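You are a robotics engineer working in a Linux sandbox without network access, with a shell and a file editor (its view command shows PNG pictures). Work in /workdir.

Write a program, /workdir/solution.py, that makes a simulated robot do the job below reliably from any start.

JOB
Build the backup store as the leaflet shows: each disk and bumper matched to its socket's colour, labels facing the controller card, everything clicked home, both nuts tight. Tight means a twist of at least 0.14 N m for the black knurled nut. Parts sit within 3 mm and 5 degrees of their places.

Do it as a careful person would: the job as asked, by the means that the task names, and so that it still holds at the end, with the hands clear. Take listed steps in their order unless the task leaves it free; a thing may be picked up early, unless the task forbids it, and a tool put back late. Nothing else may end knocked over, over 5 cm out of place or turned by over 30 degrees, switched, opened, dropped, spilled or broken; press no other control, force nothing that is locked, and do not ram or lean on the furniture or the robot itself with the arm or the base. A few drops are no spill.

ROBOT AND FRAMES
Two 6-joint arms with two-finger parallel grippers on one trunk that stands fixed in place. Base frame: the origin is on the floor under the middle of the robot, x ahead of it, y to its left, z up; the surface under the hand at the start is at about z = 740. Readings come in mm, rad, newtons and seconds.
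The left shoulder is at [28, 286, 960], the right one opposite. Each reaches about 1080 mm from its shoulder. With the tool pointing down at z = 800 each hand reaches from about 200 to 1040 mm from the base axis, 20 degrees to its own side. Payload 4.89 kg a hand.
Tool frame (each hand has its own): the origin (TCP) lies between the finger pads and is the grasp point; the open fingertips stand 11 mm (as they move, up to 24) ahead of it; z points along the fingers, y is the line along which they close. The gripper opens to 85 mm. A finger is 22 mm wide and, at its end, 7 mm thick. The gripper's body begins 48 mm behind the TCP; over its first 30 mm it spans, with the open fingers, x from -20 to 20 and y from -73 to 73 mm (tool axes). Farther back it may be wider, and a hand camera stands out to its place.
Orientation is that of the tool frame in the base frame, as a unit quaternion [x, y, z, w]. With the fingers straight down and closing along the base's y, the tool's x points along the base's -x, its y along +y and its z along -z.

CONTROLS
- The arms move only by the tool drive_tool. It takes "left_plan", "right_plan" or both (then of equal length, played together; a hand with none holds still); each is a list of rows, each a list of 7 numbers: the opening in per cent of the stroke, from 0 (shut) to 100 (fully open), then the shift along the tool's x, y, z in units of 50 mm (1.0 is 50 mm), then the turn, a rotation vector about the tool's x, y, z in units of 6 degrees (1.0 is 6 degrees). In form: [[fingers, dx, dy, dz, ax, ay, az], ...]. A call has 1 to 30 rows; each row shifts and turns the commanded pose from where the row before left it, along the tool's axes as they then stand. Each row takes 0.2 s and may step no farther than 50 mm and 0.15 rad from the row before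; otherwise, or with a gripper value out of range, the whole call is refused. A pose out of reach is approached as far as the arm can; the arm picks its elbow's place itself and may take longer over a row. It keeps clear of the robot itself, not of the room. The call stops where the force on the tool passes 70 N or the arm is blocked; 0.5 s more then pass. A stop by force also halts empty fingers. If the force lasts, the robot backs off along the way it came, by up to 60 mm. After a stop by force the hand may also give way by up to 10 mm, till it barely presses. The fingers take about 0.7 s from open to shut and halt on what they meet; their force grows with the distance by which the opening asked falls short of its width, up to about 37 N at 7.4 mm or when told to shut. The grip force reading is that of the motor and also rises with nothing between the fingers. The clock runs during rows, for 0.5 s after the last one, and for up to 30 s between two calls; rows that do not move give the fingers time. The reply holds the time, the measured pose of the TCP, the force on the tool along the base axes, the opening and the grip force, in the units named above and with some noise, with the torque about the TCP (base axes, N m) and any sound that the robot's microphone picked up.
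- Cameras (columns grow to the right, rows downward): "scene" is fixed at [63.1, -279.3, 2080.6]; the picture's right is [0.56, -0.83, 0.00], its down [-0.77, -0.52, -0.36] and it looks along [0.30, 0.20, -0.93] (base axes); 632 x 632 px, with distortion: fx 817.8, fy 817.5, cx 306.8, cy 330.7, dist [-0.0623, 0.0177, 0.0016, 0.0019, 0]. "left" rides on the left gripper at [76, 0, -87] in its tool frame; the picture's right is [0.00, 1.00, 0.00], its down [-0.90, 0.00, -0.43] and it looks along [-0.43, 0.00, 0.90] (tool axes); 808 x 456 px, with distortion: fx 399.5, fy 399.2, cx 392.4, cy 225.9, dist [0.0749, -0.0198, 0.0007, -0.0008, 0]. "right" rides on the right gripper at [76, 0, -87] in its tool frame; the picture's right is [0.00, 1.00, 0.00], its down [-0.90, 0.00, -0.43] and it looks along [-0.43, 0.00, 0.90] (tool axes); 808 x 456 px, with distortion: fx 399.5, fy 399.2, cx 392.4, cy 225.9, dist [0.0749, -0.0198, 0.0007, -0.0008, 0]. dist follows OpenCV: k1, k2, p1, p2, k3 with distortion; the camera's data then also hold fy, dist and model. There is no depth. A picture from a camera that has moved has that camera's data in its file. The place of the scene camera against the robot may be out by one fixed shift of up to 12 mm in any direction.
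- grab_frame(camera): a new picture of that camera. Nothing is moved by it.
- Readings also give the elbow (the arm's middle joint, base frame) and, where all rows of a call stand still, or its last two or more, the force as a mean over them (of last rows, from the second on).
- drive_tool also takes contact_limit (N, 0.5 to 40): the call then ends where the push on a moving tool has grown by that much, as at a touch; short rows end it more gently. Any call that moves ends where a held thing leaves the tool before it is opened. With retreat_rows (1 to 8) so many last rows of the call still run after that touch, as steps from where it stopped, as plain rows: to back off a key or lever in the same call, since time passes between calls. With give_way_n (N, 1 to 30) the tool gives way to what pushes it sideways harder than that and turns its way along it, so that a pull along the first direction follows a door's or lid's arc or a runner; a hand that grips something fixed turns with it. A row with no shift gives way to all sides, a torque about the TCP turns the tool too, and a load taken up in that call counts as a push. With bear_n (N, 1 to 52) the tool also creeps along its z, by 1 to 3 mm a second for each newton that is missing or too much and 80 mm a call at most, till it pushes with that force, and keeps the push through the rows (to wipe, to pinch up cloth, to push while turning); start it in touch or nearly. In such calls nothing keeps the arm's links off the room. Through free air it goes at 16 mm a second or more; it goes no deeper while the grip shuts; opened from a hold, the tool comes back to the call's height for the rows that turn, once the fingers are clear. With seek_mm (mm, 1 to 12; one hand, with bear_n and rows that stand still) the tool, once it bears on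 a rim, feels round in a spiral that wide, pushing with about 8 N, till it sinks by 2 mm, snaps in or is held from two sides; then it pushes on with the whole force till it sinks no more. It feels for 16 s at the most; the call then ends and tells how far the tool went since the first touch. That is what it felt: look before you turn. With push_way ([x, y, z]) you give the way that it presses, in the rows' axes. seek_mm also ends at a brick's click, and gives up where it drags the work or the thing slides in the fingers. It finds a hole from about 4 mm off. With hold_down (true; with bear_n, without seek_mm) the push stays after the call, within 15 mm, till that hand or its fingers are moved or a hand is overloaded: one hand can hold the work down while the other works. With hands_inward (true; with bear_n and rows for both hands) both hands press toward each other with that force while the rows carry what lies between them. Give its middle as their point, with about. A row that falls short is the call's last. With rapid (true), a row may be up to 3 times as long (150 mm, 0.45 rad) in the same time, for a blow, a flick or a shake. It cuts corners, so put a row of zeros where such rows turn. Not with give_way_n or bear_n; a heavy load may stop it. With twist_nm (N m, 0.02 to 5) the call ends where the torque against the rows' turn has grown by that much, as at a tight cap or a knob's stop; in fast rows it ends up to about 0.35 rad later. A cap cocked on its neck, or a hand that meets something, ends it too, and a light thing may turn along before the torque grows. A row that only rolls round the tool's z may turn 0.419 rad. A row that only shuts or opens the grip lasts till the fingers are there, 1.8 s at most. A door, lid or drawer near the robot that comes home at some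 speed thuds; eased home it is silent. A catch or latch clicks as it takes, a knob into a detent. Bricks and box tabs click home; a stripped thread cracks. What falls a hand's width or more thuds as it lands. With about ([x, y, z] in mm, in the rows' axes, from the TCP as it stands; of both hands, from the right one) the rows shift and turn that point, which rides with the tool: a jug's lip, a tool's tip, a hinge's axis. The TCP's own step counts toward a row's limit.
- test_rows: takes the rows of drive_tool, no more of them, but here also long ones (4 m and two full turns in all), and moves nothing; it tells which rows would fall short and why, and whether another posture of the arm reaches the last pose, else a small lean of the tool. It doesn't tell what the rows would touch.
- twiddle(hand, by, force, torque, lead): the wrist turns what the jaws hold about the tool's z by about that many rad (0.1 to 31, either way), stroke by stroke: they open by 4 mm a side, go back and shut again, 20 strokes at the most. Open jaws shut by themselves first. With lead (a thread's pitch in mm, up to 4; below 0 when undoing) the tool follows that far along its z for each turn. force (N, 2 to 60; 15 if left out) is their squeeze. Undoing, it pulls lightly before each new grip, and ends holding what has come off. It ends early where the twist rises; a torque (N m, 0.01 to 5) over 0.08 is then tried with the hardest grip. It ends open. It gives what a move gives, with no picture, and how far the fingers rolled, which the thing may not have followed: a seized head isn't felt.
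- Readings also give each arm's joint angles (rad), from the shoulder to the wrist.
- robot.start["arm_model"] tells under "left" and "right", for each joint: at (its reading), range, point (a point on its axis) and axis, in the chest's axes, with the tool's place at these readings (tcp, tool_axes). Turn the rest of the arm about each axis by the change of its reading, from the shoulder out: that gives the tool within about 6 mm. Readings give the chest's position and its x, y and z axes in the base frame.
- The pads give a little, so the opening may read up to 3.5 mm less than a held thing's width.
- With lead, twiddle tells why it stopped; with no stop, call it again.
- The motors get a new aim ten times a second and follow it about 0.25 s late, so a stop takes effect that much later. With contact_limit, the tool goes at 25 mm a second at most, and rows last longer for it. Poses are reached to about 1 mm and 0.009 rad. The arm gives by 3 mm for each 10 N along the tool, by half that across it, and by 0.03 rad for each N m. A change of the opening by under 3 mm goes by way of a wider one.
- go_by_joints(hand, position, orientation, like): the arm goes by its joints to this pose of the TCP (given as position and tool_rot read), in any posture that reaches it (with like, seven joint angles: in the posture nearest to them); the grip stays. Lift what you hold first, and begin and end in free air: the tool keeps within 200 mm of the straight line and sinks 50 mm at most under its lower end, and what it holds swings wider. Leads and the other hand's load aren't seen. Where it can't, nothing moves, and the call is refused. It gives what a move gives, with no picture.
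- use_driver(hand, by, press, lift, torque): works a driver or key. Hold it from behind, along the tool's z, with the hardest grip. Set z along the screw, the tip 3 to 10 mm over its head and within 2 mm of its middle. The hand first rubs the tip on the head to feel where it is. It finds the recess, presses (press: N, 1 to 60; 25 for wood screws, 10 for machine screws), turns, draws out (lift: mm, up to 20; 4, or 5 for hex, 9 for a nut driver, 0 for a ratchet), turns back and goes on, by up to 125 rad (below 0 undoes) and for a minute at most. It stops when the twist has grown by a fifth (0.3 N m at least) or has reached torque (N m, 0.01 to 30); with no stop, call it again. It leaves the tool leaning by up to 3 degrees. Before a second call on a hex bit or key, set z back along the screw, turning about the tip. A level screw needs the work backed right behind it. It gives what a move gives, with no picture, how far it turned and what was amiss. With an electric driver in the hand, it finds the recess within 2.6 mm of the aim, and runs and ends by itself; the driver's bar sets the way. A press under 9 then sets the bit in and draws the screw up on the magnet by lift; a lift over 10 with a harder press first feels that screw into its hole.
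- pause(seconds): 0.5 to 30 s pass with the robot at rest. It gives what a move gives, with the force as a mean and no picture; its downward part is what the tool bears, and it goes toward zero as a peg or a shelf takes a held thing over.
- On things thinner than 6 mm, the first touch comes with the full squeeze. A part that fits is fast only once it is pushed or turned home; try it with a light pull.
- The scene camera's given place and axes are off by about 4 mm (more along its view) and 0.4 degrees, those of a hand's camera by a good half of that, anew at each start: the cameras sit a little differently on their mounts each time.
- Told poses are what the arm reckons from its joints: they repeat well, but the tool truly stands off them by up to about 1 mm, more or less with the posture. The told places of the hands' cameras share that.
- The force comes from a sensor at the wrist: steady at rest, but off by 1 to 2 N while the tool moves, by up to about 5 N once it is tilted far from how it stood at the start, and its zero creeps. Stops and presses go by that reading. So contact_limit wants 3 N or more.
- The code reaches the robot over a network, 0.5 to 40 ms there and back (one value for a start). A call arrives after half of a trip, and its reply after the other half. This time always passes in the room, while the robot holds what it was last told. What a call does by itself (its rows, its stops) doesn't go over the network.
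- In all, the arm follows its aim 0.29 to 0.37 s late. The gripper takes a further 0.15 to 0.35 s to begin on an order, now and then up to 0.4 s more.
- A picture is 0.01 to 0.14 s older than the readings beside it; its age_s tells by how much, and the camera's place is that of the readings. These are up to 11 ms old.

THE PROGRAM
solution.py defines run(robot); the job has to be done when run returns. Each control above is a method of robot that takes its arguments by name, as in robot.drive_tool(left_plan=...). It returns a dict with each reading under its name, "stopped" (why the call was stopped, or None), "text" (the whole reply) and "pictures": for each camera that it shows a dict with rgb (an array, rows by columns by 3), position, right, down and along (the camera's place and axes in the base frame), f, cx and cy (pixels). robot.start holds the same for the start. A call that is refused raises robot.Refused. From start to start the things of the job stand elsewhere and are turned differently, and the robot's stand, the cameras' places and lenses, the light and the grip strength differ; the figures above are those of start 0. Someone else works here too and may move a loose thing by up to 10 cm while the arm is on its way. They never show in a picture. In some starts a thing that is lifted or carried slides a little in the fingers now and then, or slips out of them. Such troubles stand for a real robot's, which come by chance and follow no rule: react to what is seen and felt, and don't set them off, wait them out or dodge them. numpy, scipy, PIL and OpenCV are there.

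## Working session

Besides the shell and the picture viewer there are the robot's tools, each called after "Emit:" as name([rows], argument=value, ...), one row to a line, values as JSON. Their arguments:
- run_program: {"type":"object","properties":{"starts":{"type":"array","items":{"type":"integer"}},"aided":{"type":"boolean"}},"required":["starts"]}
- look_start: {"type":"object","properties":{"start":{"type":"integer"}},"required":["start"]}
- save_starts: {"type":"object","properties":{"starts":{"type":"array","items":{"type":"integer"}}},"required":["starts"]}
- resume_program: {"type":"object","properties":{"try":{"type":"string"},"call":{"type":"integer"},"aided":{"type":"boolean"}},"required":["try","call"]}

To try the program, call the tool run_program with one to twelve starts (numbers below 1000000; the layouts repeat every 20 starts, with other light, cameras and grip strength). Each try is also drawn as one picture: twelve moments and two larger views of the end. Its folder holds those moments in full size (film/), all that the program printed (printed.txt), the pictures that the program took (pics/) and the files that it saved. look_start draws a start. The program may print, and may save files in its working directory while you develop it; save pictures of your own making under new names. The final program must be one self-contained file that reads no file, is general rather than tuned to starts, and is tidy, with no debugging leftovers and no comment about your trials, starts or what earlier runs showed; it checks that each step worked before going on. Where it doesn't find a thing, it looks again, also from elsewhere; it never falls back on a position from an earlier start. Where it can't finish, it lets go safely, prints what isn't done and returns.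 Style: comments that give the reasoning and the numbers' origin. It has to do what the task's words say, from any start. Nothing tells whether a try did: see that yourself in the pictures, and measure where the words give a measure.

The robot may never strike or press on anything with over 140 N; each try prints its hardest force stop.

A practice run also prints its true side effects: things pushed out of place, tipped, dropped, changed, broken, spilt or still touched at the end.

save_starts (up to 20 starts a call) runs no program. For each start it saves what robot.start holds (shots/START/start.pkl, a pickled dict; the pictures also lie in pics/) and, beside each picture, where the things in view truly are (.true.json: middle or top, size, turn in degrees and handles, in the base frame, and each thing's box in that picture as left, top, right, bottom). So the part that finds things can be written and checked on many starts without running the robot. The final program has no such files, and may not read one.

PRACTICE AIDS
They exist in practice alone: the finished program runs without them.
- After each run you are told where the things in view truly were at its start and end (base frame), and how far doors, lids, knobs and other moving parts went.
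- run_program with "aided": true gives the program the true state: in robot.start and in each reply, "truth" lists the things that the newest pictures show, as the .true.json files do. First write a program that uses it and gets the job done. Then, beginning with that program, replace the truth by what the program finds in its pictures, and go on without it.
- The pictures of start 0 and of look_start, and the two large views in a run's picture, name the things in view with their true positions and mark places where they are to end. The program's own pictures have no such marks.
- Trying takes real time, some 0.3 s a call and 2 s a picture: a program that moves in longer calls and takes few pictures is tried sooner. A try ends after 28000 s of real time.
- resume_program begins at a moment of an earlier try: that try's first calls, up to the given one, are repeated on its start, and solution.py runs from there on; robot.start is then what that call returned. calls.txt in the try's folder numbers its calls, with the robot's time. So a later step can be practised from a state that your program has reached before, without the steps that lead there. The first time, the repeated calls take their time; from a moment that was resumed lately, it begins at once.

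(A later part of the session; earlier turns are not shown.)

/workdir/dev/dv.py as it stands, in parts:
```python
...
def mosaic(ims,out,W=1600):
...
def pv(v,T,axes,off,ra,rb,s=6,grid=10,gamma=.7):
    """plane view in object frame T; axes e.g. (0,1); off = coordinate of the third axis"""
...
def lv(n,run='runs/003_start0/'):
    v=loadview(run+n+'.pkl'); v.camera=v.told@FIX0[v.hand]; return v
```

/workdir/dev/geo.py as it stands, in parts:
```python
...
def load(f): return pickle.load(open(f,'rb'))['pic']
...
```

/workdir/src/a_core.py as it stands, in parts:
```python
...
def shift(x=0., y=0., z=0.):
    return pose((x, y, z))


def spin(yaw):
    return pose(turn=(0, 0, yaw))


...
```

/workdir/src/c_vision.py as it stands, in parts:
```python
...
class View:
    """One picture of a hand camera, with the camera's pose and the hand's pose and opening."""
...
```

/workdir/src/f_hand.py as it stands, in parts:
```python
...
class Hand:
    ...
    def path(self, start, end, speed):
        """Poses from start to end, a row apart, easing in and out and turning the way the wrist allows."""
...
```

```bash
cd /workdir; cat src/c_vision.py src/f_hand.py
```

```text
# ------------------------------------------------------------------ pictures

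class View:
    """One picture of a hand camera, with the camera's pose and the hand's pose and opening."""

    def __init__(self, picture, hand=None, tool=None, opening=85.):
        self.hand, self.tool, self.opening = hand, tool, opening
        self.told = np.eye(4)
        axes = np.array([picture['right'], picture['down'], picture['along']], float).T
        self.told[:3, :3] = Rotation.from_matrix(axes).as_matrix()
        self.told[:3, 3] = picture['position']
        self.camera = self.told
        self.focal = np.array([picture['f'], picture.get('fy', picture['f'])], float)
        self.centre = np.array([picture['cx'], picture['cy']], float)
        self.dist = np.array(picture.get('dist', np.zeros(5)), float)
        self.raw = np.asarray(picture['rgb'])
        self.image = self.raw.astype(np.float32)
        self.size = np.array(self.image.shape[1::-1])

    def pixels(self, in_camera):
        """Where points given in the camera's frame show (OpenCV's lens model)."""
        depth = np.maximum(in_camera[..., 2], 1.)
        x, y = np.clip(in_camera[..., 0] / depth, -1.6, 1.6), np.clip(in_camera[..., 1] / depth, -1.2, 1.2)
        k1, k2, p1, p2, k3 = self.dist
        r = x * x + y * y
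        gain = 1 + r * (k1 + r * (k2 + r * k3))
        return self.centre + self.focal * np.stack([x * gain + 2 * p1 * x * y + p2 * (r + 2 * x * x),
                                                    y * gain + p1 * (r + 2 * y * y) + 2 * p2 * x * y], -1)

    def project(self, points):
        return self.pixels(apply(inv(self.camera), points))

    def rays(self, pixels):
        """Unit rays through pixels, in the base frame."""
        K = np.array([[self.focal[0], 0, self.centre[0]], [0, self.focal[1], self.centre[1]], [0, 0, 1]])
        flat = cv2.undistortPoints(np.asarray(pixels, float).reshape(-1, 1, 2), K, self.dist)[:, 0]
        return unit(np.c_[flat, np.ones(len(flat))]) @ self.camera[:3, :3].T

    def inside(self, pixels, margin=2):
        return np.all((pixels >= margin) & (pixels <= self.size - 1 - margin), -1)

    def sample(self, pixels, image=None):
        """Interpolated values at an array of pixels of any shape."""
        image = self.image if image is None else image
        flat = pixels.reshape(-1, 2).astype(np.float32)
        grid = np.resize(flat, (len(flat) // 1024 + 1, 1024, 2))        # remap takes under 32767 a side
        out = cv2.remap(image, grid, None, cv2.INTER_LINEAR, borderMode=cv2.BORDER_REPLICATE)
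        return out.reshape(-1, *image.shape[2:])[:len(flat)].reshape(*pixels.shape[:-1], *image.shape[2:])


# ------------------------------------------------------------------ fitting shapes to edges

def cast(bodies, origin, rays):
    """Distance, paint and face normal of what each ray meets first among (shape, pose) pairs and the bench."""
    depth = np.where(rays[:, 2] < -1e-3, (BENCH_Z - origin[2]) / np.minimum(rays[:, 2], -1e-3), 1e4) + .3
    paint = np.full(len(rays), PAINT_INDEX['bench'])
    normal = np.tile([0., 0., 1.], (len(rays), 1))
    for shape, T in bodies:
        o, d = apply(inv(T), origin), rays @ T[:3, :3]
        near = np.flatnonzero(np.isfinite(enter_boxes(shape.bounds[None], o, d)[0][:, 0]))
        if len(near):
            t, p, n = shape.hit(o, d[near])
            first = t < depth[near]
            chosen = near[first]
            depth[chosen], paint[chosen], normal[chosen] = t[first], p[first], n[first] @ T[:3, :3].T
    return depth, paint, normal


def shaded(paint, normal):
    """The colour to expect: the light comes from above, so upright faces show about 0.6 as bright."""
    return PAINT_RGB[paint] * (.6 + .4 * np.maximum(normal[:, 2], -.3))[:, None]


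class Outline:
    """The points of a shape's edges that a view should show, each with the change of colour across it."""

    def __init__(self, view, shape, T, others, clear=2.5):
        self.view = view
        eye = view.camera[:3, 3]
        points, tangents = shape.edges(apply(inv(T), eye))
        world = apply(T, points)
        at = view.project(world)
        along = view.project(apply(T, points + tangents)) - at
        end_on = norm(along) * norm(world - eye) / view.focal[0] < .15
        keep = view.inside(at, 4) & ~end_on & ((world - eye) @ view.camera[:3, 2] > 20)
        points, world, at, along = points[keep], world[keep], at[keep], unit(along[keep])
        across = along[:, ::-1] * [1, -1]
        self.points, self.at, self.across, self.change = points, at, across, np.zeros((len(at), 3))
        if not len(at):
            return
        bodies = [(shape, T)] + list(others) + gripper_bodies(view)
        steps = np.array([-clear, -.8, .8, clear])
        rays = np.r_[unit(world - eye), view.rays(at + steps[:, None, None] * across)]
        depth, paint, normal = cast(bodies, eye, rays)
        colour = shaded(paint, normal).reshape(5, -1, 3)
        paint = paint.reshape(5, -1)
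        change = colour[3] - colour[2]
        # A second edge close by would pull the measure toward itself, unless it is much the fainter one.
        crowd = np.maximum(norm(colour[1] - colour[2]), norm(colour[4] - colour[3]))
        keep = ((depth[:len(at)] > norm(world - eye) - 1.) & (norm(change) > 18) & (crowd < .45 * norm(change))
                & np.all(paint != PAINT_INDEX['unknown'], 0))
        self.points, self.at, self.across, self.change = points[keep], at[keep], across[keep], change[keep]

    def profile(self, reach):
        """Offsets across each edge (px) and how steeply the picture changes there in the expected way."""
        offsets = np.arange(-reach - 1, reach + 1.01, .5)
        along = self.across[:, ::-1] * [-1, 1]
        pixels = (self.at[:, None, None] + offsets[None, :, None, None] * self.across[:, None, None]
                  + np.array([-2, -.7, .7, 2])[None, None, :, None] * along[:, None, None])
        level = np.einsum('nkc,nc->nk', self.view.sample(pixels).mean(2), unit(self.change))
        return offsets[1:-1], level[:, 2:] - level[:, :-2]

    def match(self, reach):
        """Find each edge within reach px: sets found (pixels) and weight (0 where none shows)."""
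        self.found, self.weight = self.at, np.zeros(len(self.at))
        if not len(self.at):
            return self
        offsets, slope = self.profile(reach)
        middle = slope[:, 1:-1]
        peak = (middle >= slope[:, :-2]) & (middle > slope[:, 2:])
        # A blurred edge climbs by about 0.4 of its step per px; steeper ones are no likelier to be ours.
        usual = .4 * norm(self.change)[:, None]
        merit = peak * np.minimum(middle, usual) * np.exp(-.5 * (offsets[1:-1] / reach) ** 2)
        best, row = merit.argmax(1) + 1, np.arange(len(slope))
        before, top, after = slope[row, best - 1], slope[row, best], slope[row, best + 1]
        fine = np.clip(.5 * (before - after) / np.minimum(before - 2 * top + after, -1e-6), -1, 1)
        self.found = self.at + (offsets[best] + .5 * fine)[:, None] * self.across
        shows = (merit.max(1) > 0) & (top > np.maximum(3., .18 * usual[:, 0]))
        self.weight = shows * np.clip(top / 20., .2, 1.)
        return self

    def misses(self, in_camera):
        """Distance (px) from each edge, with the shape at this pose in the camera's frame, to the one found."""
        return np.sum((self.view.pixels(apply(in_camera, self.points)) - self.found) * self.across, 1)


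def solve(misses, weight, x, sigma, scale):
    """Robust least squares (Tukey's weights, cut off at scale px), with x drawn to 0 by its spread sigma.

    Returns x and its covariance. An edge point counts as good to 0.6 px: neighbours share their errors."""
    free = np.flatnonzero(sigma > 0)
    x = x.copy()
    for cut in (2.5 * scale, 1.5 * scale, scale, scale):
        r = misses(x)
        J = np.array([(misses(x + 1e-3 * np.eye(len(x))[k]) - r) / 1e-3 for k in free]).T
        w = weight * np.maximum(1 - (r / cut) ** 2, 0) ** 2 / .6 ** 2
        H = J.T @ (w[:, None] * J) + np.diag(sigma[free] ** -2.)
        x[free] -= np.linalg.solve(H, J.T @ (w * r) + x[free] / sigma[free] ** 2)
    spread = np.zeros((len(x), len(x)))
    spread[np.ix_(free, free)] = np.linalg.inv(H)
    return x, spread


class Fit:
    """A shape's pose refined on the edges in some views.

    sigma is how far the guess may be off: mm along, then degrees about, the axes of frame (0: not at all).
    share is the part of the expected edge points that were found within 1 px."""

    def __init__(self, views, shape, guess, sigma, others=(), reaches=(6, 3, 1.5), frame=np.eye(4), start=None):
        sigma = np.asarray(sigma, float)
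        pivot = apply(inv(frame) @ guess, shape.middle)

        def placed(x):
            return frame @ nudged(inv(frame) @ guess, x, pivot)

        def misses(x):
            T = placed(x)
            return np.concatenate([o.misses(inv(o.view.camera) @ T) for o in self.outlines])

        x = np.zeros(6) if start is None else start
        for reach in reaches:
            self.outlines = [Outline(v, shape, placed(x), others).match(reach) for v in views]
            weight = np.concatenate([o.weight for o in self.outlines])
            x, self.spread = solve(misses, weight, x, sigma, max(.5 * reach, 1.))
        self.pose, self.step = placed(x), x
        self.residual = misses(x)
        self.good = (np.abs(self.residual) < 1) & (weight > 0)
        self.count = int(self.good.sum())
        self.share = self.count / max(len(weight), 1)


# ------------------------------------------------------------------ the arms

STROKE = 85.                                    # mm between the pads at 100 per cent
DOWN = pose(turn=(0, 180, 0))                   # fingers down, closing along y, the camera toward the robot
MOUNT = pose((76, 0, -87), (0, -25.5, 0)) @ spin(90)        # the camera in the tool's frame, as drawn
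ROW_MM, ROW_DEG = 45., 8.                       # a row may step 50 mm and 0.15 rad
WRIST_LIMIT = 168.                              # the last joint turns 175 degrees either way


class Trouble(Exception):
    """A step did not work; the text says how."""


def heading(tool):
    """The tool's turn about the vertical, 0 with the camera toward the robot."""
    return np.degrees(np.arctan2(-tool[0, 1], tool[1, 1]))


class Hand:
    """One arm: its latest readings, its moves and its camera."""

    def __init__(self, robot, name):
        self.robot, self.name = robot, name
        self.side = 1 if name == 'left' else -1
        self.shoulder = np.array(robot.start['arm_model'][name]['point'][0][:2], float)
        self.mount = MOUNT
        self.aim = STROKE
        self.sounds = []
        self.note(robot.start)

    def note(self, reply):
        self.reply, self.stopped = reply, reply['stopped']
        self.tool = np.eye(4)
        self.tool[:3, :3] = Rotation.from_quat(reply[self.name + '_tool_rot']).as_matrix()
        self.tool[:3, 3] = reply[self.name + '_position']
        self.force = np.array(reply.get(self.name + '_mean force', reply[self.name + '_force']), float)
        self.opening = reply[self.name + '_grip_width']
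        self.squeeze = reply[self.name + '_finger_force']
        self.joints = np.degrees(reply[self.name + '_joint angles'])

    @property
    def position(self):
        return self.tool[:3, 3].copy()

    def pan(self, tool):
        """The shoulder's angle for this pose: the arm's plane passes 134 mm beside the wrist (arm_model)."""
        x, y = tool[:2, 3] - 242. * tool[:2, 2] - self.shoulder
        return np.degrees(np.arctan2(-self.side * y, x) - np.arcsin(min(1., 134. / np.hypot(x, y))))

    def wrist(self, tool):
        """The last joint's angle for this pose."""
        return wrap(self.pan(tool) + self.side * heading(tool))

    def path(self, start, end, speed):
        """Poses from start to end, a row apart, easing in and out and turning the way the wrist allows."""
        yaws = [self.side * (self.wrist(T) - self.pan(T)) for T in (start, end)]
        leans = [spin(-yaw) @ T for yaw, T in zip(yaws, (start, end))]
        lean = turn_of(inv(leans[0]) @ leans[1])
        rows = max(norm(end[:3, 3] - start[:3, 3]) / speed, (abs(yaws[1] - yaws[0]) + norm(lean)) / ROW_DEG)
        steps = np.ones(max(int(np.ceil(rows)), 1))
        if len(steps) > 1:
            steps = np.r_[.5, steps[1:], .5]
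        poses = []
        for s in np.cumsum(steps) / steps.sum():
            T = spin(yaws[0] + s * (yaws[1] - yaws[0])) @ leans[0] @ pose(turn=s * lean)
            T[:3, 3] = start[:3, 3] + s * (end[:3, 3] - start[:3, 3])
            poses.append(T)
        return poses

    def drive(self, poses, **options):
        """Run through these poses, a row each. False if the robot stopped short."""
        rows, before = [], self.tool
        for T in poses:
            step, before = inv(before) @ T, T
            rows.append([float(v) for v in (100 * self.aim / STROKE, *step[:3, 3] / 50, *turn_of(step) / 6)])
        for k in range(0, len(rows), 30):
            self.note(self.robot.drive_tool(**{self.name + '_plan': rows[k:k + 30]}, **options))
            if self.stopped:
                return False
        return True

    def move(self, *targets, speed=ROW_MM, rest=1, **options):
        """Go straight from target to target; still rows let the lagging arm round no corner and come to rest."""
        poses = [self.tool]
        for T in targets:
            poses += self.path(poses[-1], T, speed) + [T] * rest
        return self.drive(poses[1:], **options)

    def grip(self, opening):
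        self.aim = float(np.clip(opening, 0, STROKE))
        self.drive([self.tool])

    def look(self):
        view = View(self.robot.grab_frame(camera=self.name)['pictures'][self.name], self.name, None, self.opening)
        # The camera's axes are told to more digits than the tool's; its place is taken from the tool's.
        self.tool[:3, :3] = view.told[:3, :3] @ MOUNT[:3, :3].T
        view.tool = self.tool.copy()
        view.camera = view.tool @ self.mount
        return view


def viewpoint(target, distance, yaw=0., lean=25.5):
    """The tool's pose that has the camera this far from the target, its axis leaning this much from the vertical."""
    tool = spin(yaw) @ pose(turn=(0, 25.5 - lean, 0)) @ DOWN
    camera = tool @ MOUNT
    return shift(*(np.asarray(target, float) - distance * camera[:3, 2] - camera[:3, 3])) @ tool
```

```bash
cd /workdir; cat dev/dv.py dev/rec.py dev/e4.py dev/vw.py; cat dev/cal2.py
```

```text
import sys,os,pickle,glob,json
import numpy as np, cv2
np.set_printoptions(precision=2,suppress=True,linewidth=170)
for f in sorted(glob.glob('/workdir/src/[a-e]*.py')): exec(compile(open(f).read(),f,'exec'))
def loadview(f):
    d=pickle.load(open(f,'rb')); p=d['pic']; s=d['state']
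    h=min(('left','right'),key=lambda h:abs(norm(np.array(s[h+'_position'])-p['position'])-115))
    T=np.eye(4); T[:3,:3]=Rotation.from_quat(s[h+'_tool_rot']).as_matrix(); T[:3,3]=s[h+'_position']
    v=View(p,h,T,s[h+'_grip_width']); v.name=os.path.basename(f)[:-4]; v.state=s
    return v
def draw(o,s=3,crop=True,T=None):
    v=o.view; im=cv2.resize((255*(np.clip(v.image,0,255)/255.)**.75).astype('u1')[:,:,::-1],None,fx=s,fy=s,interpolation=cv2.INTER_CUBIC)
    at=o.at if T is None else v.project(apply(T,o.points))
    for a,f,w,n in zip(at,o.found,o.weight,o.across):
        r=abs((a-f)@n)
        c=(0,255,0) if w>0 and r<.5 else (0,255,255) if w>0 and r<1 else (0,0,255) if w>0 else (255,0,255)
        cv2.circle(im,tuple(int(round(16*q)) for q in (a+.5)*s-.5),20,c,-1,cv2.LINE_AA,4)
    if crop and len(at):
        lo=np.maximum(at.min(0)-15,0)*s; hi=(at.max(0)+15)*s
        im=im[int(lo[1]):int(hi[1]),int(lo[0]):int(hi[0])]
    im=np.ascontiguousarray(im)
    cv2.putText(im,getattr(v,'name',''),(3,12),0,.45,(0,255,255))
    return im
def mosaic(ims,out,W=1600):
    rows=[];cur=[];w=0
    for i in ims:
        if i.shape[1]>W: i=cv2.resize(i,None,fx=W/i.shape[1],fy=W/i.shape[1],interpolation=cv2.INTER_AREA)[:,:W]
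        if w+i.shape[1]>W: rows.append(cur);cur=[];w=0
        cur.append(i);w+=i.shape[1]
    rows.append(cur); o=[]
    for r in rows:
        h=max(i.shape[0] for i in r); m=np.zeros((h,W,3),'u1'); x=0
        for i in r: m[:i.shape[0],x:x+i.shape[1]]=i; x+=i.shape[1]
        o.append(m)
    cv2.imwrite(out,np.vstack(o))
def pv(v,T,axes,off,ra,rb,s=6,grid=10,gamma=.7):
    """plane view in object frame T; axes e.g. (0,1); off = coordinate of the third axis"""
    a=np.arange(ra[0],ra[1],1/s); b=np.arange(rb[1],rb[0],-1/s); aa,bb=np.meshgrid(a,b)
    P=np.full(aa.shape+(3,),float(off)); P[...,axes[0]]=aa; P[...,axes[1]]=bb
    uv=v.project(apply(T,P)).astype('f4')
    im=cv2.remap(np.clip(v.image,0,255).astype('u1')[:,:,::-1].copy(),uv,None,cv2.INTER_CUBIC)
    im=(255*(im/255.)**gamma).astype('u1'); ov=im.copy()
    for t in range(int(np.ceil(ra[0]/grid))*grid,int(ra[1])+1,grid):
        c=int(round((t-ra[0])*s)); cv2.line(ov,(c,0),(c,im.shape[0]),(0,0,255),1)
        for i in (im,ov): cv2.putText(i,str(t),(c+1,10),0,.35,(0,255,255))
    for t in range(int(np.ceil(rb[0]/grid))*grid,int(rb[1])+1,grid):
        c=int(round((rb[1]-t)*s)); cv2.line(ov,(0,c),(im.shape[1],c),(0,0,255),1)
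        for i in (im,ov): cv2.putText(i,str(t),(1,c-1),0,.35,(0,255,255))
    return cv2.addWeighted(im,.7,ov,.3,0)
def dimfit(views,make,P,T0s,sigT,sigP=2.,cams=None,reaches=(4,2,1.5,1.5),others=(),perview=(.3,.3,.3,.03,.03,.03),fixed=(),bias=True,quiet=False):
    """fit named dimensions P (dict) + object poses T0s (list; all of the same shape) + per-view camera noise (+ per-hand camera fix when cams is a dict)"""
    names=list(P); p0=np.array([P[n] for n in names],float)
    nP=len(names); nT=len(T0s); hands=sorted(cams) if cams is not None else []
    sig=np.r_[[0 if n in fixed else sigP for n in names],np.tile(sigT,nT),np.tile([3,3,3,.5,.5,.5],len(hands)),.5 if bias else 0,np.tile(perview,len(views))]
    x=np.zeros(len(sig)); iT=nP; iH=iT+6*nT; iB=iH+6*len(hands); iV=iB+1
    cam0=[v.camera if cams is None else v.told for v in views]
    def cam(x,k):
        c=cam0[k]
        if cams is not None:
            j=iH+6*hands.index(views[k].hand); c=c@pose(x[j:j+3],x[j+3:j+6])
        j=iV+6*k; return c@pose(x[j:j+3],x[j+3:j+6])
    Tof=lambda x,i:nudged(T0s[i],x[iT+6*i:iT+6*i+6],T0s[i][:3,3])
    mk=lambda x:make(dict(zip(names,p0+x[:nP])))
    for reach in reaches:
        S=mk(x); dB=[]
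        for k in range(nP):
            y=x.copy(); y[k]+=.01; dB.append((mk(y).blocks-S.blocks)/.01)
        dB=np.array(dB).reshape(nP,len(S.blocks),2,3); items=[]
        for k,v in enumerate(views):
            v.camera=cam(x,k)
            for i in range(nT):
                o=Outline(v,S,Tof(x,i),list(others)+[(S,Tof(x,j)) for j in range(nT) if j!=i]).match(reach)
                if not len(o.points): continue
                t=(o.points[:,None]-S.blocks[None,:,0])/np.maximum(S.blocks[:,1]-S.blocks[:,0],1e-6)
                ins=np.all((t>-1e-6)&(t<1+1e-6),2); on=((abs(t)<1e-6)|(abs(t-1)<1e-6)).sum(2)*1.
                rr=np.hypot(t[...,0]-.5,t[...,1]-.5); on[:,len(S.boxes):]=np.where(abs(rr-.5)<1e-6,3,0)[:,len(S.boxes):]
                b=(ins*on).argmax(1); t=t[np.arange(len(b)),b]
                D=dB[:,b,0]*(1-t)+dB[:,b,1]*t
                items.append((k,i,o,D,np.sign(o.change.sum(1))))
        xl=x.copy()
        def res(x,it):
            k,i,o,D,sg=it; pts=o.points+np.tensordot(x[:nP]-xl[:nP],D,1)
            return np.sum((o.view.pixels(apply(inv(cam(x,k))@Tof(x,i),pts))-o.found)*o.across,1)+sg*x[iB]
        for cut in (max(2.5,reach),max(1.5,reach/2),max(1,reach/3)):
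            H=np.zeros((len(x),len(x))); g=np.zeros(len(x)); allr=[]
            for it in items:
                k,i,o=it[:3]; idx=list(range(nP))+list(range(iT+6*i,iT+6*i+6))+[iB]+list(range(iV+6*k,iV+6*k+6))
                if cams is not None: j=iH+6*hands.index(views[k].hand); idx+=list(range(j,j+6))
                idx=[j for j in idx if sig[j]>0]
                r=res(x,it); J=[]
                for j in idx:
                    y=x.copy(); y[j]+=1e-3; J.append((res(y,it)-r)/1e-3)
                J=np.array(J).T; w=o.weight*np.maximum(1-(r/cut)**2,0)**2/.5**2
                H[np.ix_(idx,idx)]+=J.T@(w[:,None]*J); g[idx]+=J.T@(w*r); allr.append(r[o.weight>0])
            fr=np.flatnonzero(sig>0); Hf=H[np.ix_(fr,fr)]+np.diag(sig[fr]**-2.)
            x[fr]-=np.linalg.solve(Hf,g[fr]+x[fr]/sig[fr]**2)
    sd=np.zeros(len(x)); sd[fr]=np.sqrt(np.diag(np.linalg.inv(Hf))); r=np.concatenate(allr)
    if not quiet:
        print('rms %.2f inl %.2f n %d bias %.2f'%(r[abs(r)<1].std(),np.mean(abs(r)<1),len(r),x[iB]))
        print('  '.join('%s=%.2f(%.2f)'%(n,p0[k]+x[k],sd[k]) for k,n in enumerate(names)))
        for i in range(nT): print('pose',Tof(x,i)[:3,3],turn_of(Tof(x,i)))
    for j,h in enumerate(hands): cams[h]=pose(x[iH+6*j:iH+6*j+3],x[iH+6*j+3:iH+6*j+6]); print(h,x[iH+6*j:iH+6*j+6])
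    for k,v in enumerate(views): v.camera=cam(x,k)
    return mk(x),[Tof(x,i) for i in range(nT)],x[iV:].reshape(-1,6)
MOUNT_=np.eye(4); MOUNT_[:3,:3]=np.array([[0,1,0],[-.90259,0,-.43051],[-.43051,0,.90259]]).T; MOUNT_[:3,3]=[76,0,-87]
def toolmode(v):
    v.tool[:3,:3]=v.told[:3,:3]@MOUNT_[:3,:3].T; v.told=v.tool@MOUNT_; v.camera=v.told; return v
def shotview(i,h):
    s=pickle.load(open(f'/workdir/shots/{i}/start.pkl','rb'))
    T=np.eye(4); T[:3,:3]=Rotation.from_quat(s[h+'_tool_rot']).as_matrix(); T[:3,3]=s[h+'_position']
    v=View(s['pictures'][h],h,T,s[h+'_grip_width']); v.name=f'{i}{h}'; return toolmode(v)
FIX0={'left':pose([-.3,1.9,-1.9],[-.14,0,-.2]),'right':pose([-.1,-1.,1.3],[-.3,-.1,.2])}
def lv(n,run='runs/003_start0/'):
    v=loadview(run+n+'.pkl'); v.camera=v.told@FIX0[v.hand]; return v


# ---- development only: log and save what the hands see
import pickle as _pk, time as _time
_look, _note = Hand.look, Hand.note
_N = [0]
TAG = ['']
def _saving_look(self):
    v = _look(self); _N[0] += 1; v.name = '%03d_%s_%s' % (_N[0], self.name[0], TAG[0])
    _pk.dump(dict(rgb=v.raw, told=v.told, tool=v.tool, camera=v.camera, hand=v.hand, opening=v.opening, focal=v.focal, centre=v.centre, dist=v.dist), open(v.name + '.view', 'wb'))
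    return v
Hand.look = _saving_look
def _logging_note(self, reply):
    _note(self, reply)
    extra = [l for l in reply['text'].split('\n') if not l.startswith(('left', 'right', 'chest', 'time'))]
    print('   %6.1f %s p %s hd %.1f F %s M %s w %.1f sq %.0f %s' % (reply['time'], self.name[0], self.tool[:3, 3].round(1), heading(self.tool), self.force.round(1), reply[self.name + '_moment'], self.opening, self.squeeze, ' | '.join(extra)))
Hand.note = _logging_note
np.set_printoptions(precision=2, suppress=True, linewidth=200)

def run(robot):
    L, R = Hand(robot, 'left'), Hand(robot, 'right')
    for h in (L, R):
        h.move(shift(0, 0, 1130 - h.position[2]) @ h.tool)
        TAG[0] = 'wide'
        h.move(viewpoint((520, h.side * 230 - 30, 740), 510, 0, 12)); h.look()
    truth = robot.grab_frame(camera='scene')['truth'] + robot.start['truth']
    _pk.dump(truth, open('truth.pk', 'wb'))
    b = [t for t in truth if t['name'] == 'drive store base'][0]
    B = np.array([*b['centre'][:2], 745.])
    for h in (L, R):
        TAG[0] = 'side'
        h.move(viewpoint(B + (30, h.side * 320, 0), 400, 0, 12)); h.look()
        h.move(viewpoint(B + (0, h.side * 190, 0), 400, 0, 25)); h.look()
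        TAG[0] = 'cal'
        for yaw, lean in ((h.side * 70, 25), (0, 15), (-h.side * 70, 25)):
            T = viewpoint(B, 300, yaw, lean); h.move(T); h.look()
        for k in range(2):
            e = inv(T) @ h.tool; print('err', e[:3, 3], turn_of(e)); h.move(T)
        e = inv(T) @ h.tool; print('err', e[:3, 3], turn_of(e))
        h.move(shift(400, h.side * 480, 1130) @ DOWN)
import sys,pickle,cv2,numpy as np
# vw.py out.png cols scale rot file1 file2 ...
out,cols,scale,rot=sys.argv[1],int(sys.argv[2]),float(sys.argv[3]),int(sys.argv[4])
ims=[]
for f in sys.argv[5:]:
    crop=None
    if ':' in f:
        f,c=f.split(':'); crop=[int(v) for v in c.split(',')]
    im=pickle.load(open(f,'rb'))['pic']['rgb'][:,:,::-1] if f.endswith('.pkl') else cv2.imread(f)
    if crop: im=im[crop[1]:crop[3],crop[0]:crop[2]]
    if rot: im=im[::-1,::-1]
    im=cv2.resize(im,None,fx=scale,fy=scale,interpolation=cv2.INTER_CUBIC if scale>1 else cv2.INTER_AREA)
    im=np.ascontiguousarray(im)
    cv2.putText(im,f.split('/')[-1][:-4],(3,14),0,0.5,(0,255,255),1)
    ims.append(im)
h=max(i.shape[0] for i in ims); w=max(i.shape[1] for i in ims)
rows=(len(ims)+cols-1)//cols
M=np.zeros((rows*h,cols*w,3),np.uint8)
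for k,i in enumerate(ims): M[k//cols*h:k//cols*h+i.shape[0],k%cols*w:k%cols*w+i.shape[1]]=i
cv2.imwrite(out,M)
exec(open('/workdir/dev/dv.py').read())
BIAS=int(sys.argv[1])
P=dict(L=124,W=54,H=10,mx=46,my=17,mh=.3,fy=38,fo=9,fi=6.3,fxo=62,fxi=59.3,fh=7,fh1=5.5,ft=1.2,cx=55,cy=25,cxi=52.3,cyi=22.3,cxe=46,cye=15.5,ch=4,px=114,pr=4.5,ph=133,sr=2.5,
  a0=-104,a1=-101.3,a2=-94.7,a3=-92,b0=-89.5,b1=-86.8,b2=-71.2,b3=-68.5,ay0=29,ay1=35.3,ay2=38,ah=14,bh=14,s0=77,s1=79,sy=28.3)
def make(p):
    globals().update({k:v for k,v in p.items()})
    fr=[('black',-fxo,fxo,fy-fo,fy-fi,H,H+fh1),('black',-fxo,fxo,fy+fi,fy+fo,H,H+fh1),('black',-fxo,fxo,fy-fo,fy-fo+ft,H+fh1,H+fh),('black',-fxo,fxo,fy+fo-ft,fy+fo,H+fh1,H+fh)]
    en=[('black',fxi,fxo,fy-fo,fy+fo,H,H+fh1),('black',fxo-ft,fxo,fy-fo,fy+fo,H+fh1,H+fh),('black',cxi,cx,cye,cy,H,H+ch),('black',cxe,cx,cyi,cy,H,H+ch)]
    br=[('black',a0,a1,ay0,ay2,H,H+ah),('black',a2,a3,ay0,ay2,H,H+ah),('black',a0,a3,ay1,ay2,H,H+ah),('black',b0,b1,ay0,ay2,H,H+bh),('black',b2,b3,ay0,ay2,H,H+bh),('black',b0,b3,ay1,ay2,H,H+bh)]
    return Shape([block('white',2*L,2*W,0,H),block('mat',2*mx,2*my,H,H+max(mh,.01))]+mirrored(fr+br,y=True)+mirrored(en,True,True),
  rods=[('steel',x,0,r,a,b) for x in (-px,px) for r,a,b in ((pr,H,ph),(sr,ph,147))],
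  blunt=[('unknown',74,83,-32,32,10,20)]+mirrored([('unknown',118,124.2,48,54.2,0,10.2),('unknown',0,124.2,0,54.2,0,1)],True,True))
T0=shift(484.6,-30.3,741)@spin(-89)
vs=[loadview(f) for f in sorted(glob.glob(f'runs/004_start0/*_cal*.pkl'))][::2]+[loadview('runs/003_start0/'+n+'.pkl') for n in 'base_top base_top2 base_m base_l base_r bp_obl rack_top rack_obl disk_top disk_obl'.split()]
cams={'left':0,'right':0}
S,Ts,pv_=dimfit(vs,make,P,[T0],[3,3,3,.1,.1,1],cams=cams,reaches=(7,3,2,2,1.5),fixed=('H',),perview=(1,1,1,.03,.03,.03),bias=BIAS)
print(pv_[:,:3].T)
pickle.dump((cams,Ts[0]),open('dev/cams0.pkl','wb'))
mosaic([draw(Outline(v,S,Ts[0],[]).match(1.5),2) for v in vs if v.name in('base_top2','base_m','left_cal06','left_cal02')],'v/a.png')
```

View /workdir/start0/pics/000_scene.png

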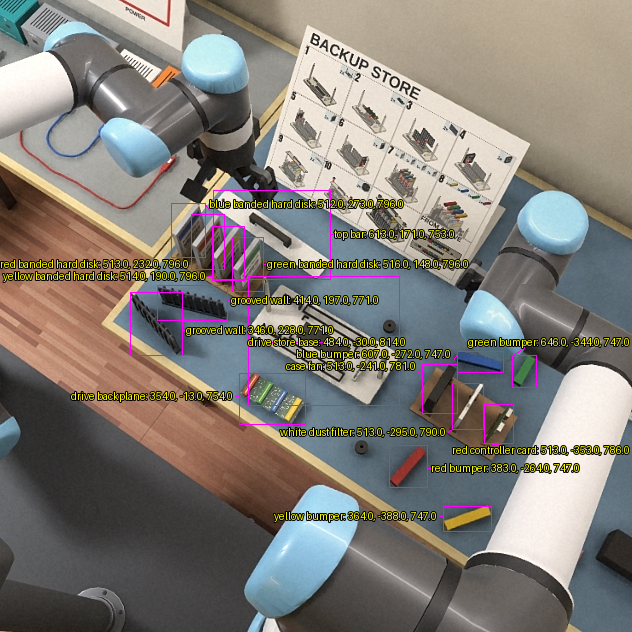

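```bash
cd /workdir; ls runs/003_start0 | tr '\n' ' '; echo; ls v; python3 - <<'E'
import json
t=json.load(open('shots/0/pics/000_scene.true.json')) if False else None
import glob
print(glob.glob('shots/0/*')+glob.glob('shots/0/pics/*'))
E
```

```text
bar_top.pkl base_l.pkl base_m.pkl base_r.pkl base_top.pkl base_top2.pkl bp_obl.pkl bp_top.pkl bump_obl.pkl bump_obl2.pkl bump_top.pkl calls.txt disk_back.pkl disk_front.pkl disk_obl.pkl disk_top.pkl film film.png leaf00.pkl leaf01.pkl leaf02.pkl leaf03.pkl leaf10.pkl leaf11.pkl leaf12.pkl leaf13.pkl leaf20.pkl leaf21.pkl leaf22.pkl leaf23.pkl nut_obl.pkl pics post_obl.pkl printed.txt rack_back.pkl rack_front.pkl rack_obl.pkl rack_top.pkl solution.py wall_obl.pkl wall_top.pkl 
a.png
b.png
c.png
left.png
right.png
sc0.png
sc12.png
sc16.png
sc4.png
sc8.png
['shots/0/start.pkl', 'shots/0/pics', 'shots/0/pics/000_scene.png', 'shots/0/pics/000_left.json', 'shots/0/pics/000_left.png', 'shots/0/pics/000_scene.json', 'shots/0/pics/000_scene.true.json', 'shots/0/pics/000_right.true.json', 'shots/0/pics/000_right.png', 'shots/0/pics/000_left.true.json', 'shots/0/pics/000_right.json']
```

```bash
cd /workdir; R=runs/003_start0; python3 dev/vw.py v/a.png 2 1 0 $R/base_m.pkl $R/bp_obl.pkl $R/wall_obl.pkl $R/rack_obl.pkl $R/disk_obl.pkl $R/bump_obl.pkl; cat shots/0/pics/000_scene.true.json | head -c 1500
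```

```text
{"time_s": 0.0, "things": [{"name": "drive store base", "centre": [484.0, -30.0, 814.0], "size": [248.0, 108.0, 147.0], "yaw": -89.0, "tilt": 0, "foot_top_z": [740.0, 887.0], "box": [248, 276, 399, 405]}, {"name": "case fan", "centre": [513.0, -241.0, 781.0], "size": [15.0, 70.0, 70.0], "yaw": -90.0, "tilt": 0, "foot_top_z": [746.0, 816.0], "box": [422, 364, 457, 413]}, {"name": "white dust filter", "centre": [513.0, -295.0, 790.0], "size": [6.0, 70.0, 88.0], "yaw": -90.0, "tilt": 0, "foot_top_z": [746.0, 834.0], "box": [452, 383, 483, 429]}, {"name": "top bar", "centre": [613.0, 171.0, 753.0], "size": [248.0, 44.0, 26.0], "yaw": 86.0, "tilt": 0, "foot_top_z": [740.0, 766.0], "box": [213, 190, 330, 279]}, {"name": "drive backplane", "centre": [354.0, -13.0, 754.0], "size": [104.0, 44.0, 9.0], "yaw": -87.0, "tilt": 0, "foot_top_z": [750.0, 759.0], "box": [239, 373, 305, 424]}, {"name": "grooved wall", "centre": [346.0, 228.0, 771.0], "size": [118.0, 12.0, 62.0], "yaw": -103.0, "tilt": 0, "foot_top_z": [740.0, 802.0], "box": [130, 292, 182, 355]}, {"name": "grooved wall", "centre": [414.0, 197.0, 771.0], "size": [118.0, 12.0, 62.0], "yaw": -71.0, "tilt": 0, "foot_top_z": [740.0, 802.0], "box": [157, 285, 227, 320]}, {"name": "red controller card", "centre": [513.0, -353.0, 786.0], "size": [8.0, 56.0, 80.0], "yaw": -90.0, "tilt": 1, "foot_top_z": [746.0, 826.0], "box": [484, 404, 513, 443]}, {"name": "red banded hard disk", "centre": [513.0, 232.0, 796.0], "size": [10.0, 70.0, 1
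```

View /workdir/v/a.png

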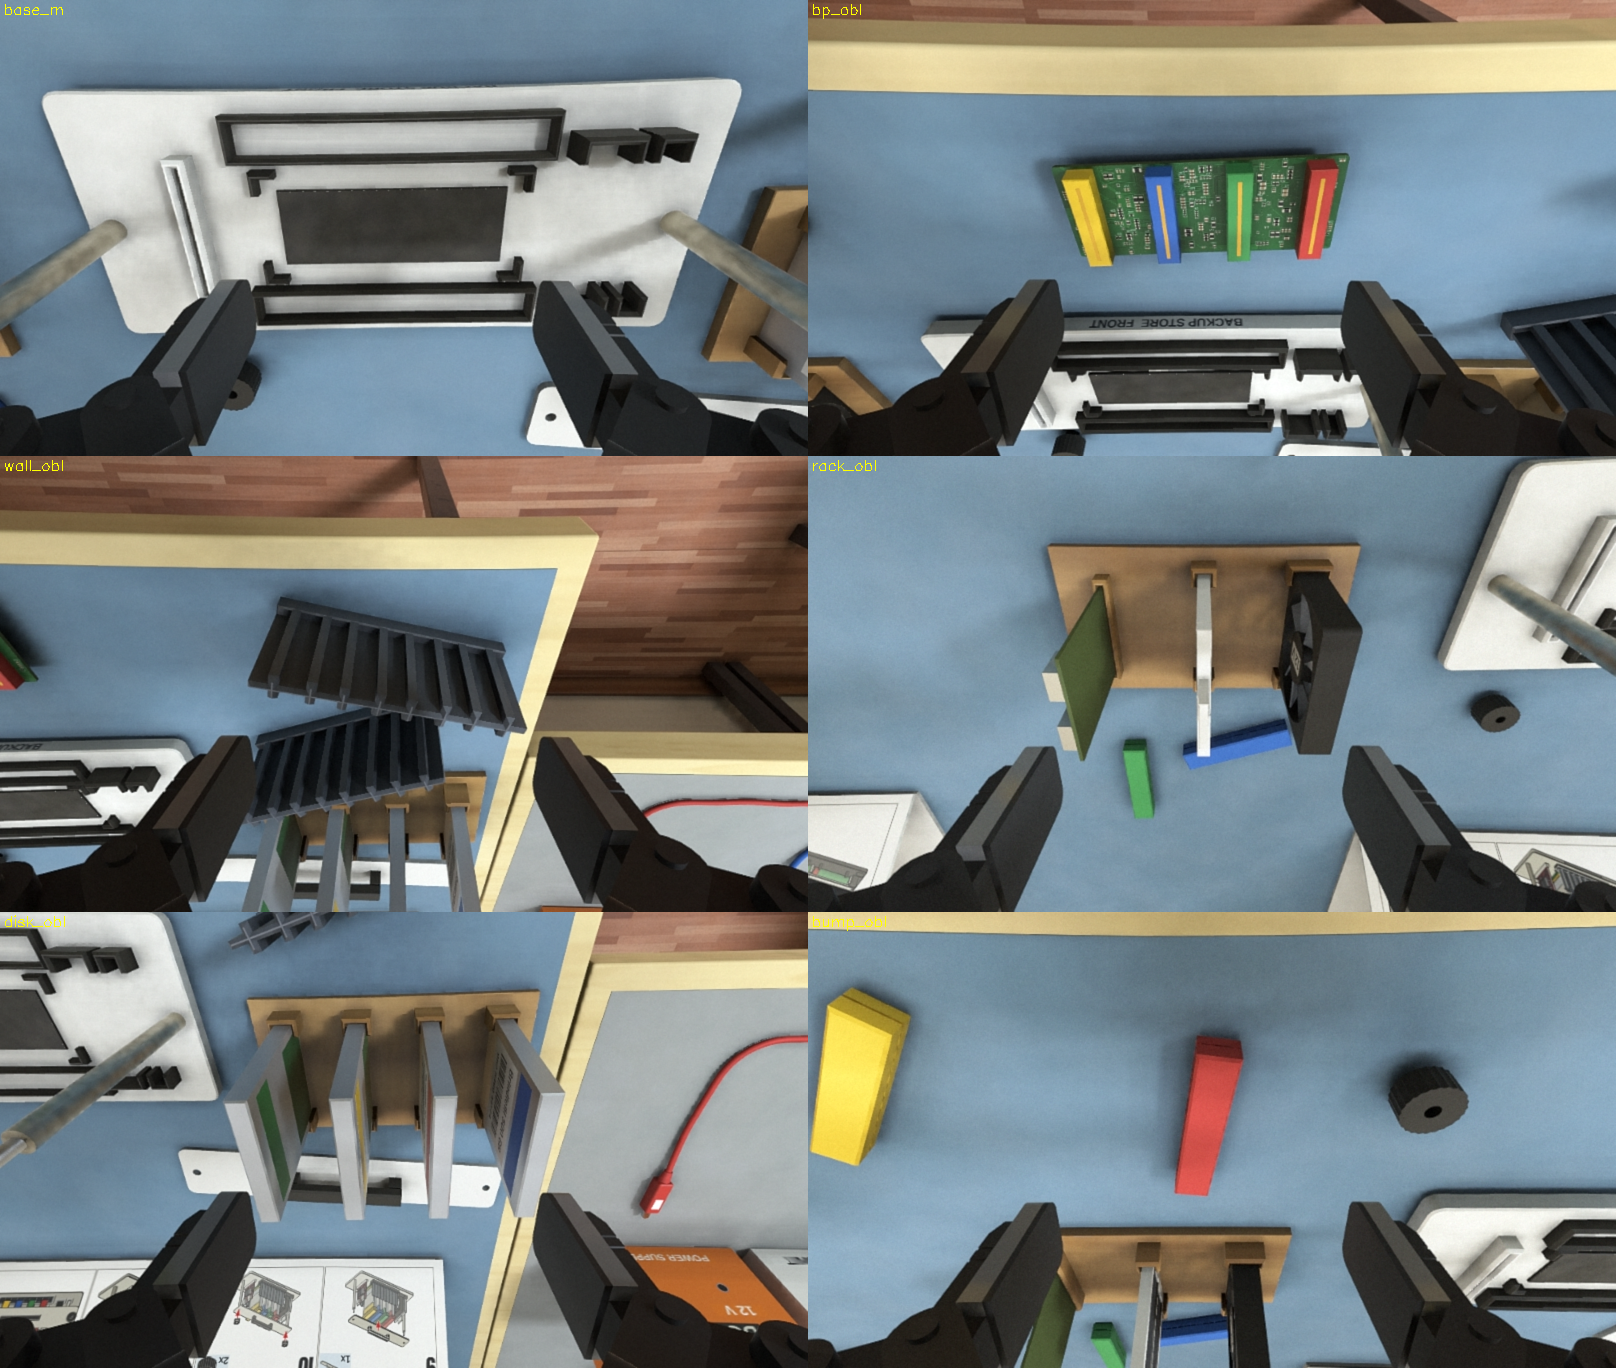

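```bash
cd /workdir; export OMP_NUM_THREADS=1; cat > dev/t5.py <<'E'
exec(open('/workdir/dev/dv.py').read())
T=shift(346,228,740)@spin(-103)
ims=[]
for n in ('wall_top','wall_obl'):
    v=lv(n)
    ims.append(pv(v,T,(0,1),62,(-66,66),(-14,14),s=10,gamma=.5))
v=lv('wall_obl'); ims.append(pv(v,T,(0,2),-5,(-66,66),(-4,68),s=8,gamma=.5))
T=shift(414,197,740)@spin(-71)
for n in ('wall_top','disk_obl'):
    v=lv(n)
    ims.append(pv(v,T,(0,1),62,(-66,66),(-14,14),s=10,gamma=.5))
mosaic(ims,'v/a.png',1400)
E
python3 dev/t5.py
```

```text
(no output)
```

View /workdir/v/a.png

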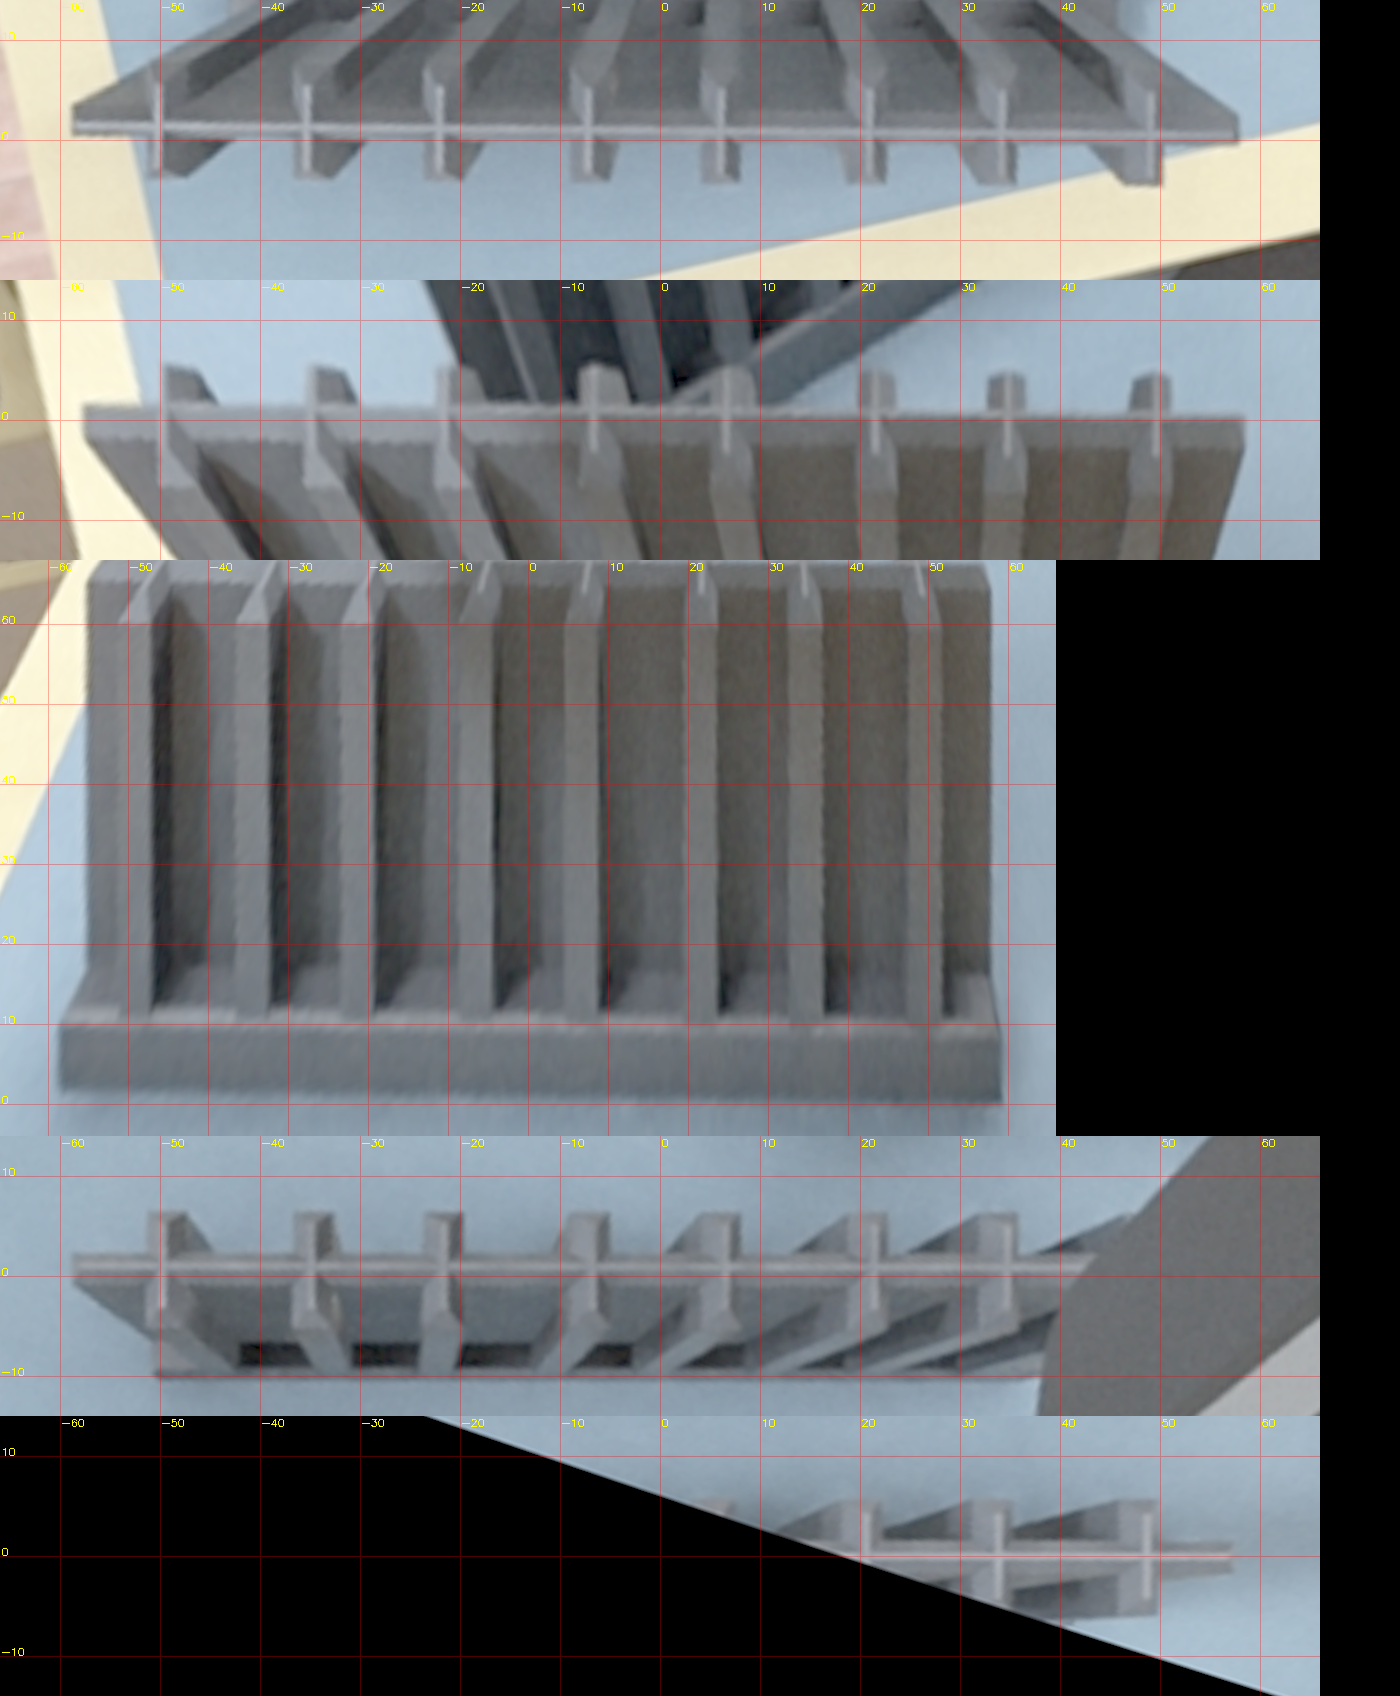

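```bash
cd /workdir; export OMP_NUM_THREADS=1; cat >> dev/dv.py <<'E'
def ld(f):
    d=pickle.load(open(f,'rb')); t=d['told']
    v=View(dict(rgb=d['rgb'],position=t[:3,3],right=t[:3,0],down=t[:3,1],along=t[:3,2],f=d['focal'][0],fy=d['focal'][1],cx=d['centre'][0],cy=d['centre'][1],dist=d['dist']),d['hand'],d['tool'],d['opening'])
    v.camera=d['camera']; v.name=os.path.basename(f)[:-5]; v.extra=d; return v
def lds(run,pat='*'):
    return [ld(f) for f in sorted(glob.glob(f'/workdir/runs/{run}/{pat}.view'))]
def bgr(v,s=1,raw=False,gamma=1):
    im=(v.raw if raw else np.clip(v.image,0,255))[:,:,::-1]; im=(255*(im/255.)**gamma).astype('u1')
    im=np.ascontiguousarray(cv2.resize(im,None,fx=s,fy=s,interpolation=cv2.INTER_AREA if s<1 else cv2.INTER_CUBIC))
    cv2.putText(im,getattr(v,'name',''),(3,12),0,.45,(0,255,255)); return im
E
cat > dev/t5.py <<'E'
exec(open('/workdir/dev/dv.py').read())
ims=[]
for s in (1,2,3,4,5,6,8,9,11,13,14,18):
    for v in lds(f'005_start{s}','*wide'):
        v.name=f'{s} '+v.name; ims.append(bgr(v,.49))
mosaic(ims,'v/a.png',1600)
import collections
Y=collections.defaultdict(list)
for i in range(20):
    th={}
    for f in glob.glob(f'shots/{i}/pics/*.true.json'):
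        for t in json.load(open(f))['things']: th[t['name']]=t
    for n,t in th.items(): Y[n].append(int(t['yaw']))
for n in Y: print(n,Y[n])
E
python3 dev/t5.py
```

```text
drive store base [-89, -92, -89, -97, -88, -84, -97, -89, -93, -84, -92, -89, -85, 89, -93, -93, -92, -94, -94, -97]
case fan [-90, -90, -90, -93, -86, -91, -93, -90, -58, -83, -90, -106, -90, -86, -90, -93, -89, -93, -90, -92]
white dust filter [-90, -90, -90, -93, -86, -91, -93, -90, -58, -83, -90, -106, -90, -86, -90, -93, -89, -93, -90, -92]
top bar [86, -91, 92, -90, -106, -83, -103, -89, 81, -88, -95, -94, 86, 84, -91, -91, -86, 84, -84, 87]
drive backplane [-87, -97, -87, -102, -87, -82, -85, -90, -76, -90, -91, -60, -96, -93, -94, -73, -89, -84, -100, -87]
grooved wall [-71, -111, -91, -94, -93, -76, -84, -92, -77, -74, -112, -71, -95, -75, -88, -102, -87, -77, -89, -99]
red controller card [-90, -90, -90, -93, -86, -91, -93, -90, -58, -83, -90, -106, -90, -86, -90, -93, -89, -93, -90, -92]
red banded hard disk [-88, -69, -88, -89, -95, -84, -118, -87, -91, -96, -107, -91, -94, -95, -82, -89, -83, -93, -78, -94]
green banded hard disk [-88, -69, -88, -89, -95, -84, -118, -87, -91, -96, -107, -91, -94, -95, -82, -89, -83, -93, -78, -94]
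blue banded hard disk [-88, -69, -88, -89, -95, -84, -118, -87, -91, -96, -107, -91, -94, -95, -82, -89, -83, -93, -78, -94]
yellow banded hard disk [-88, -69, -88, -89, -95, -84, -118, -87, -91, -96, -107, -91, -94, -95, -82, -89, -83, -93, -78, -94]
red bumper [-98, 118, 55, -158, 152, -109, -21, 43, -84, -177, 77, 43, -41, -178, -132, -71, 114, -110, 23, -151]
green bumper [-89, -103, 131, 99, -140, -176, 146, 5, 115, 68, -174, 179, -144, -178, 173, -63, 42, -158, 172, -92]
blue bumper [-161, 86, -32, -79, 104, 97, -147, -24, -88, 44, -165, -166, -1, -89, -23, -99, -83, -123, -36, 103]
yellow bumper [-127, -55, 125, -3, 4, -93, -170, 34, -179, -91, -62, -92, -178, -76, -93, -109, -50, -123, -6, 66]
```

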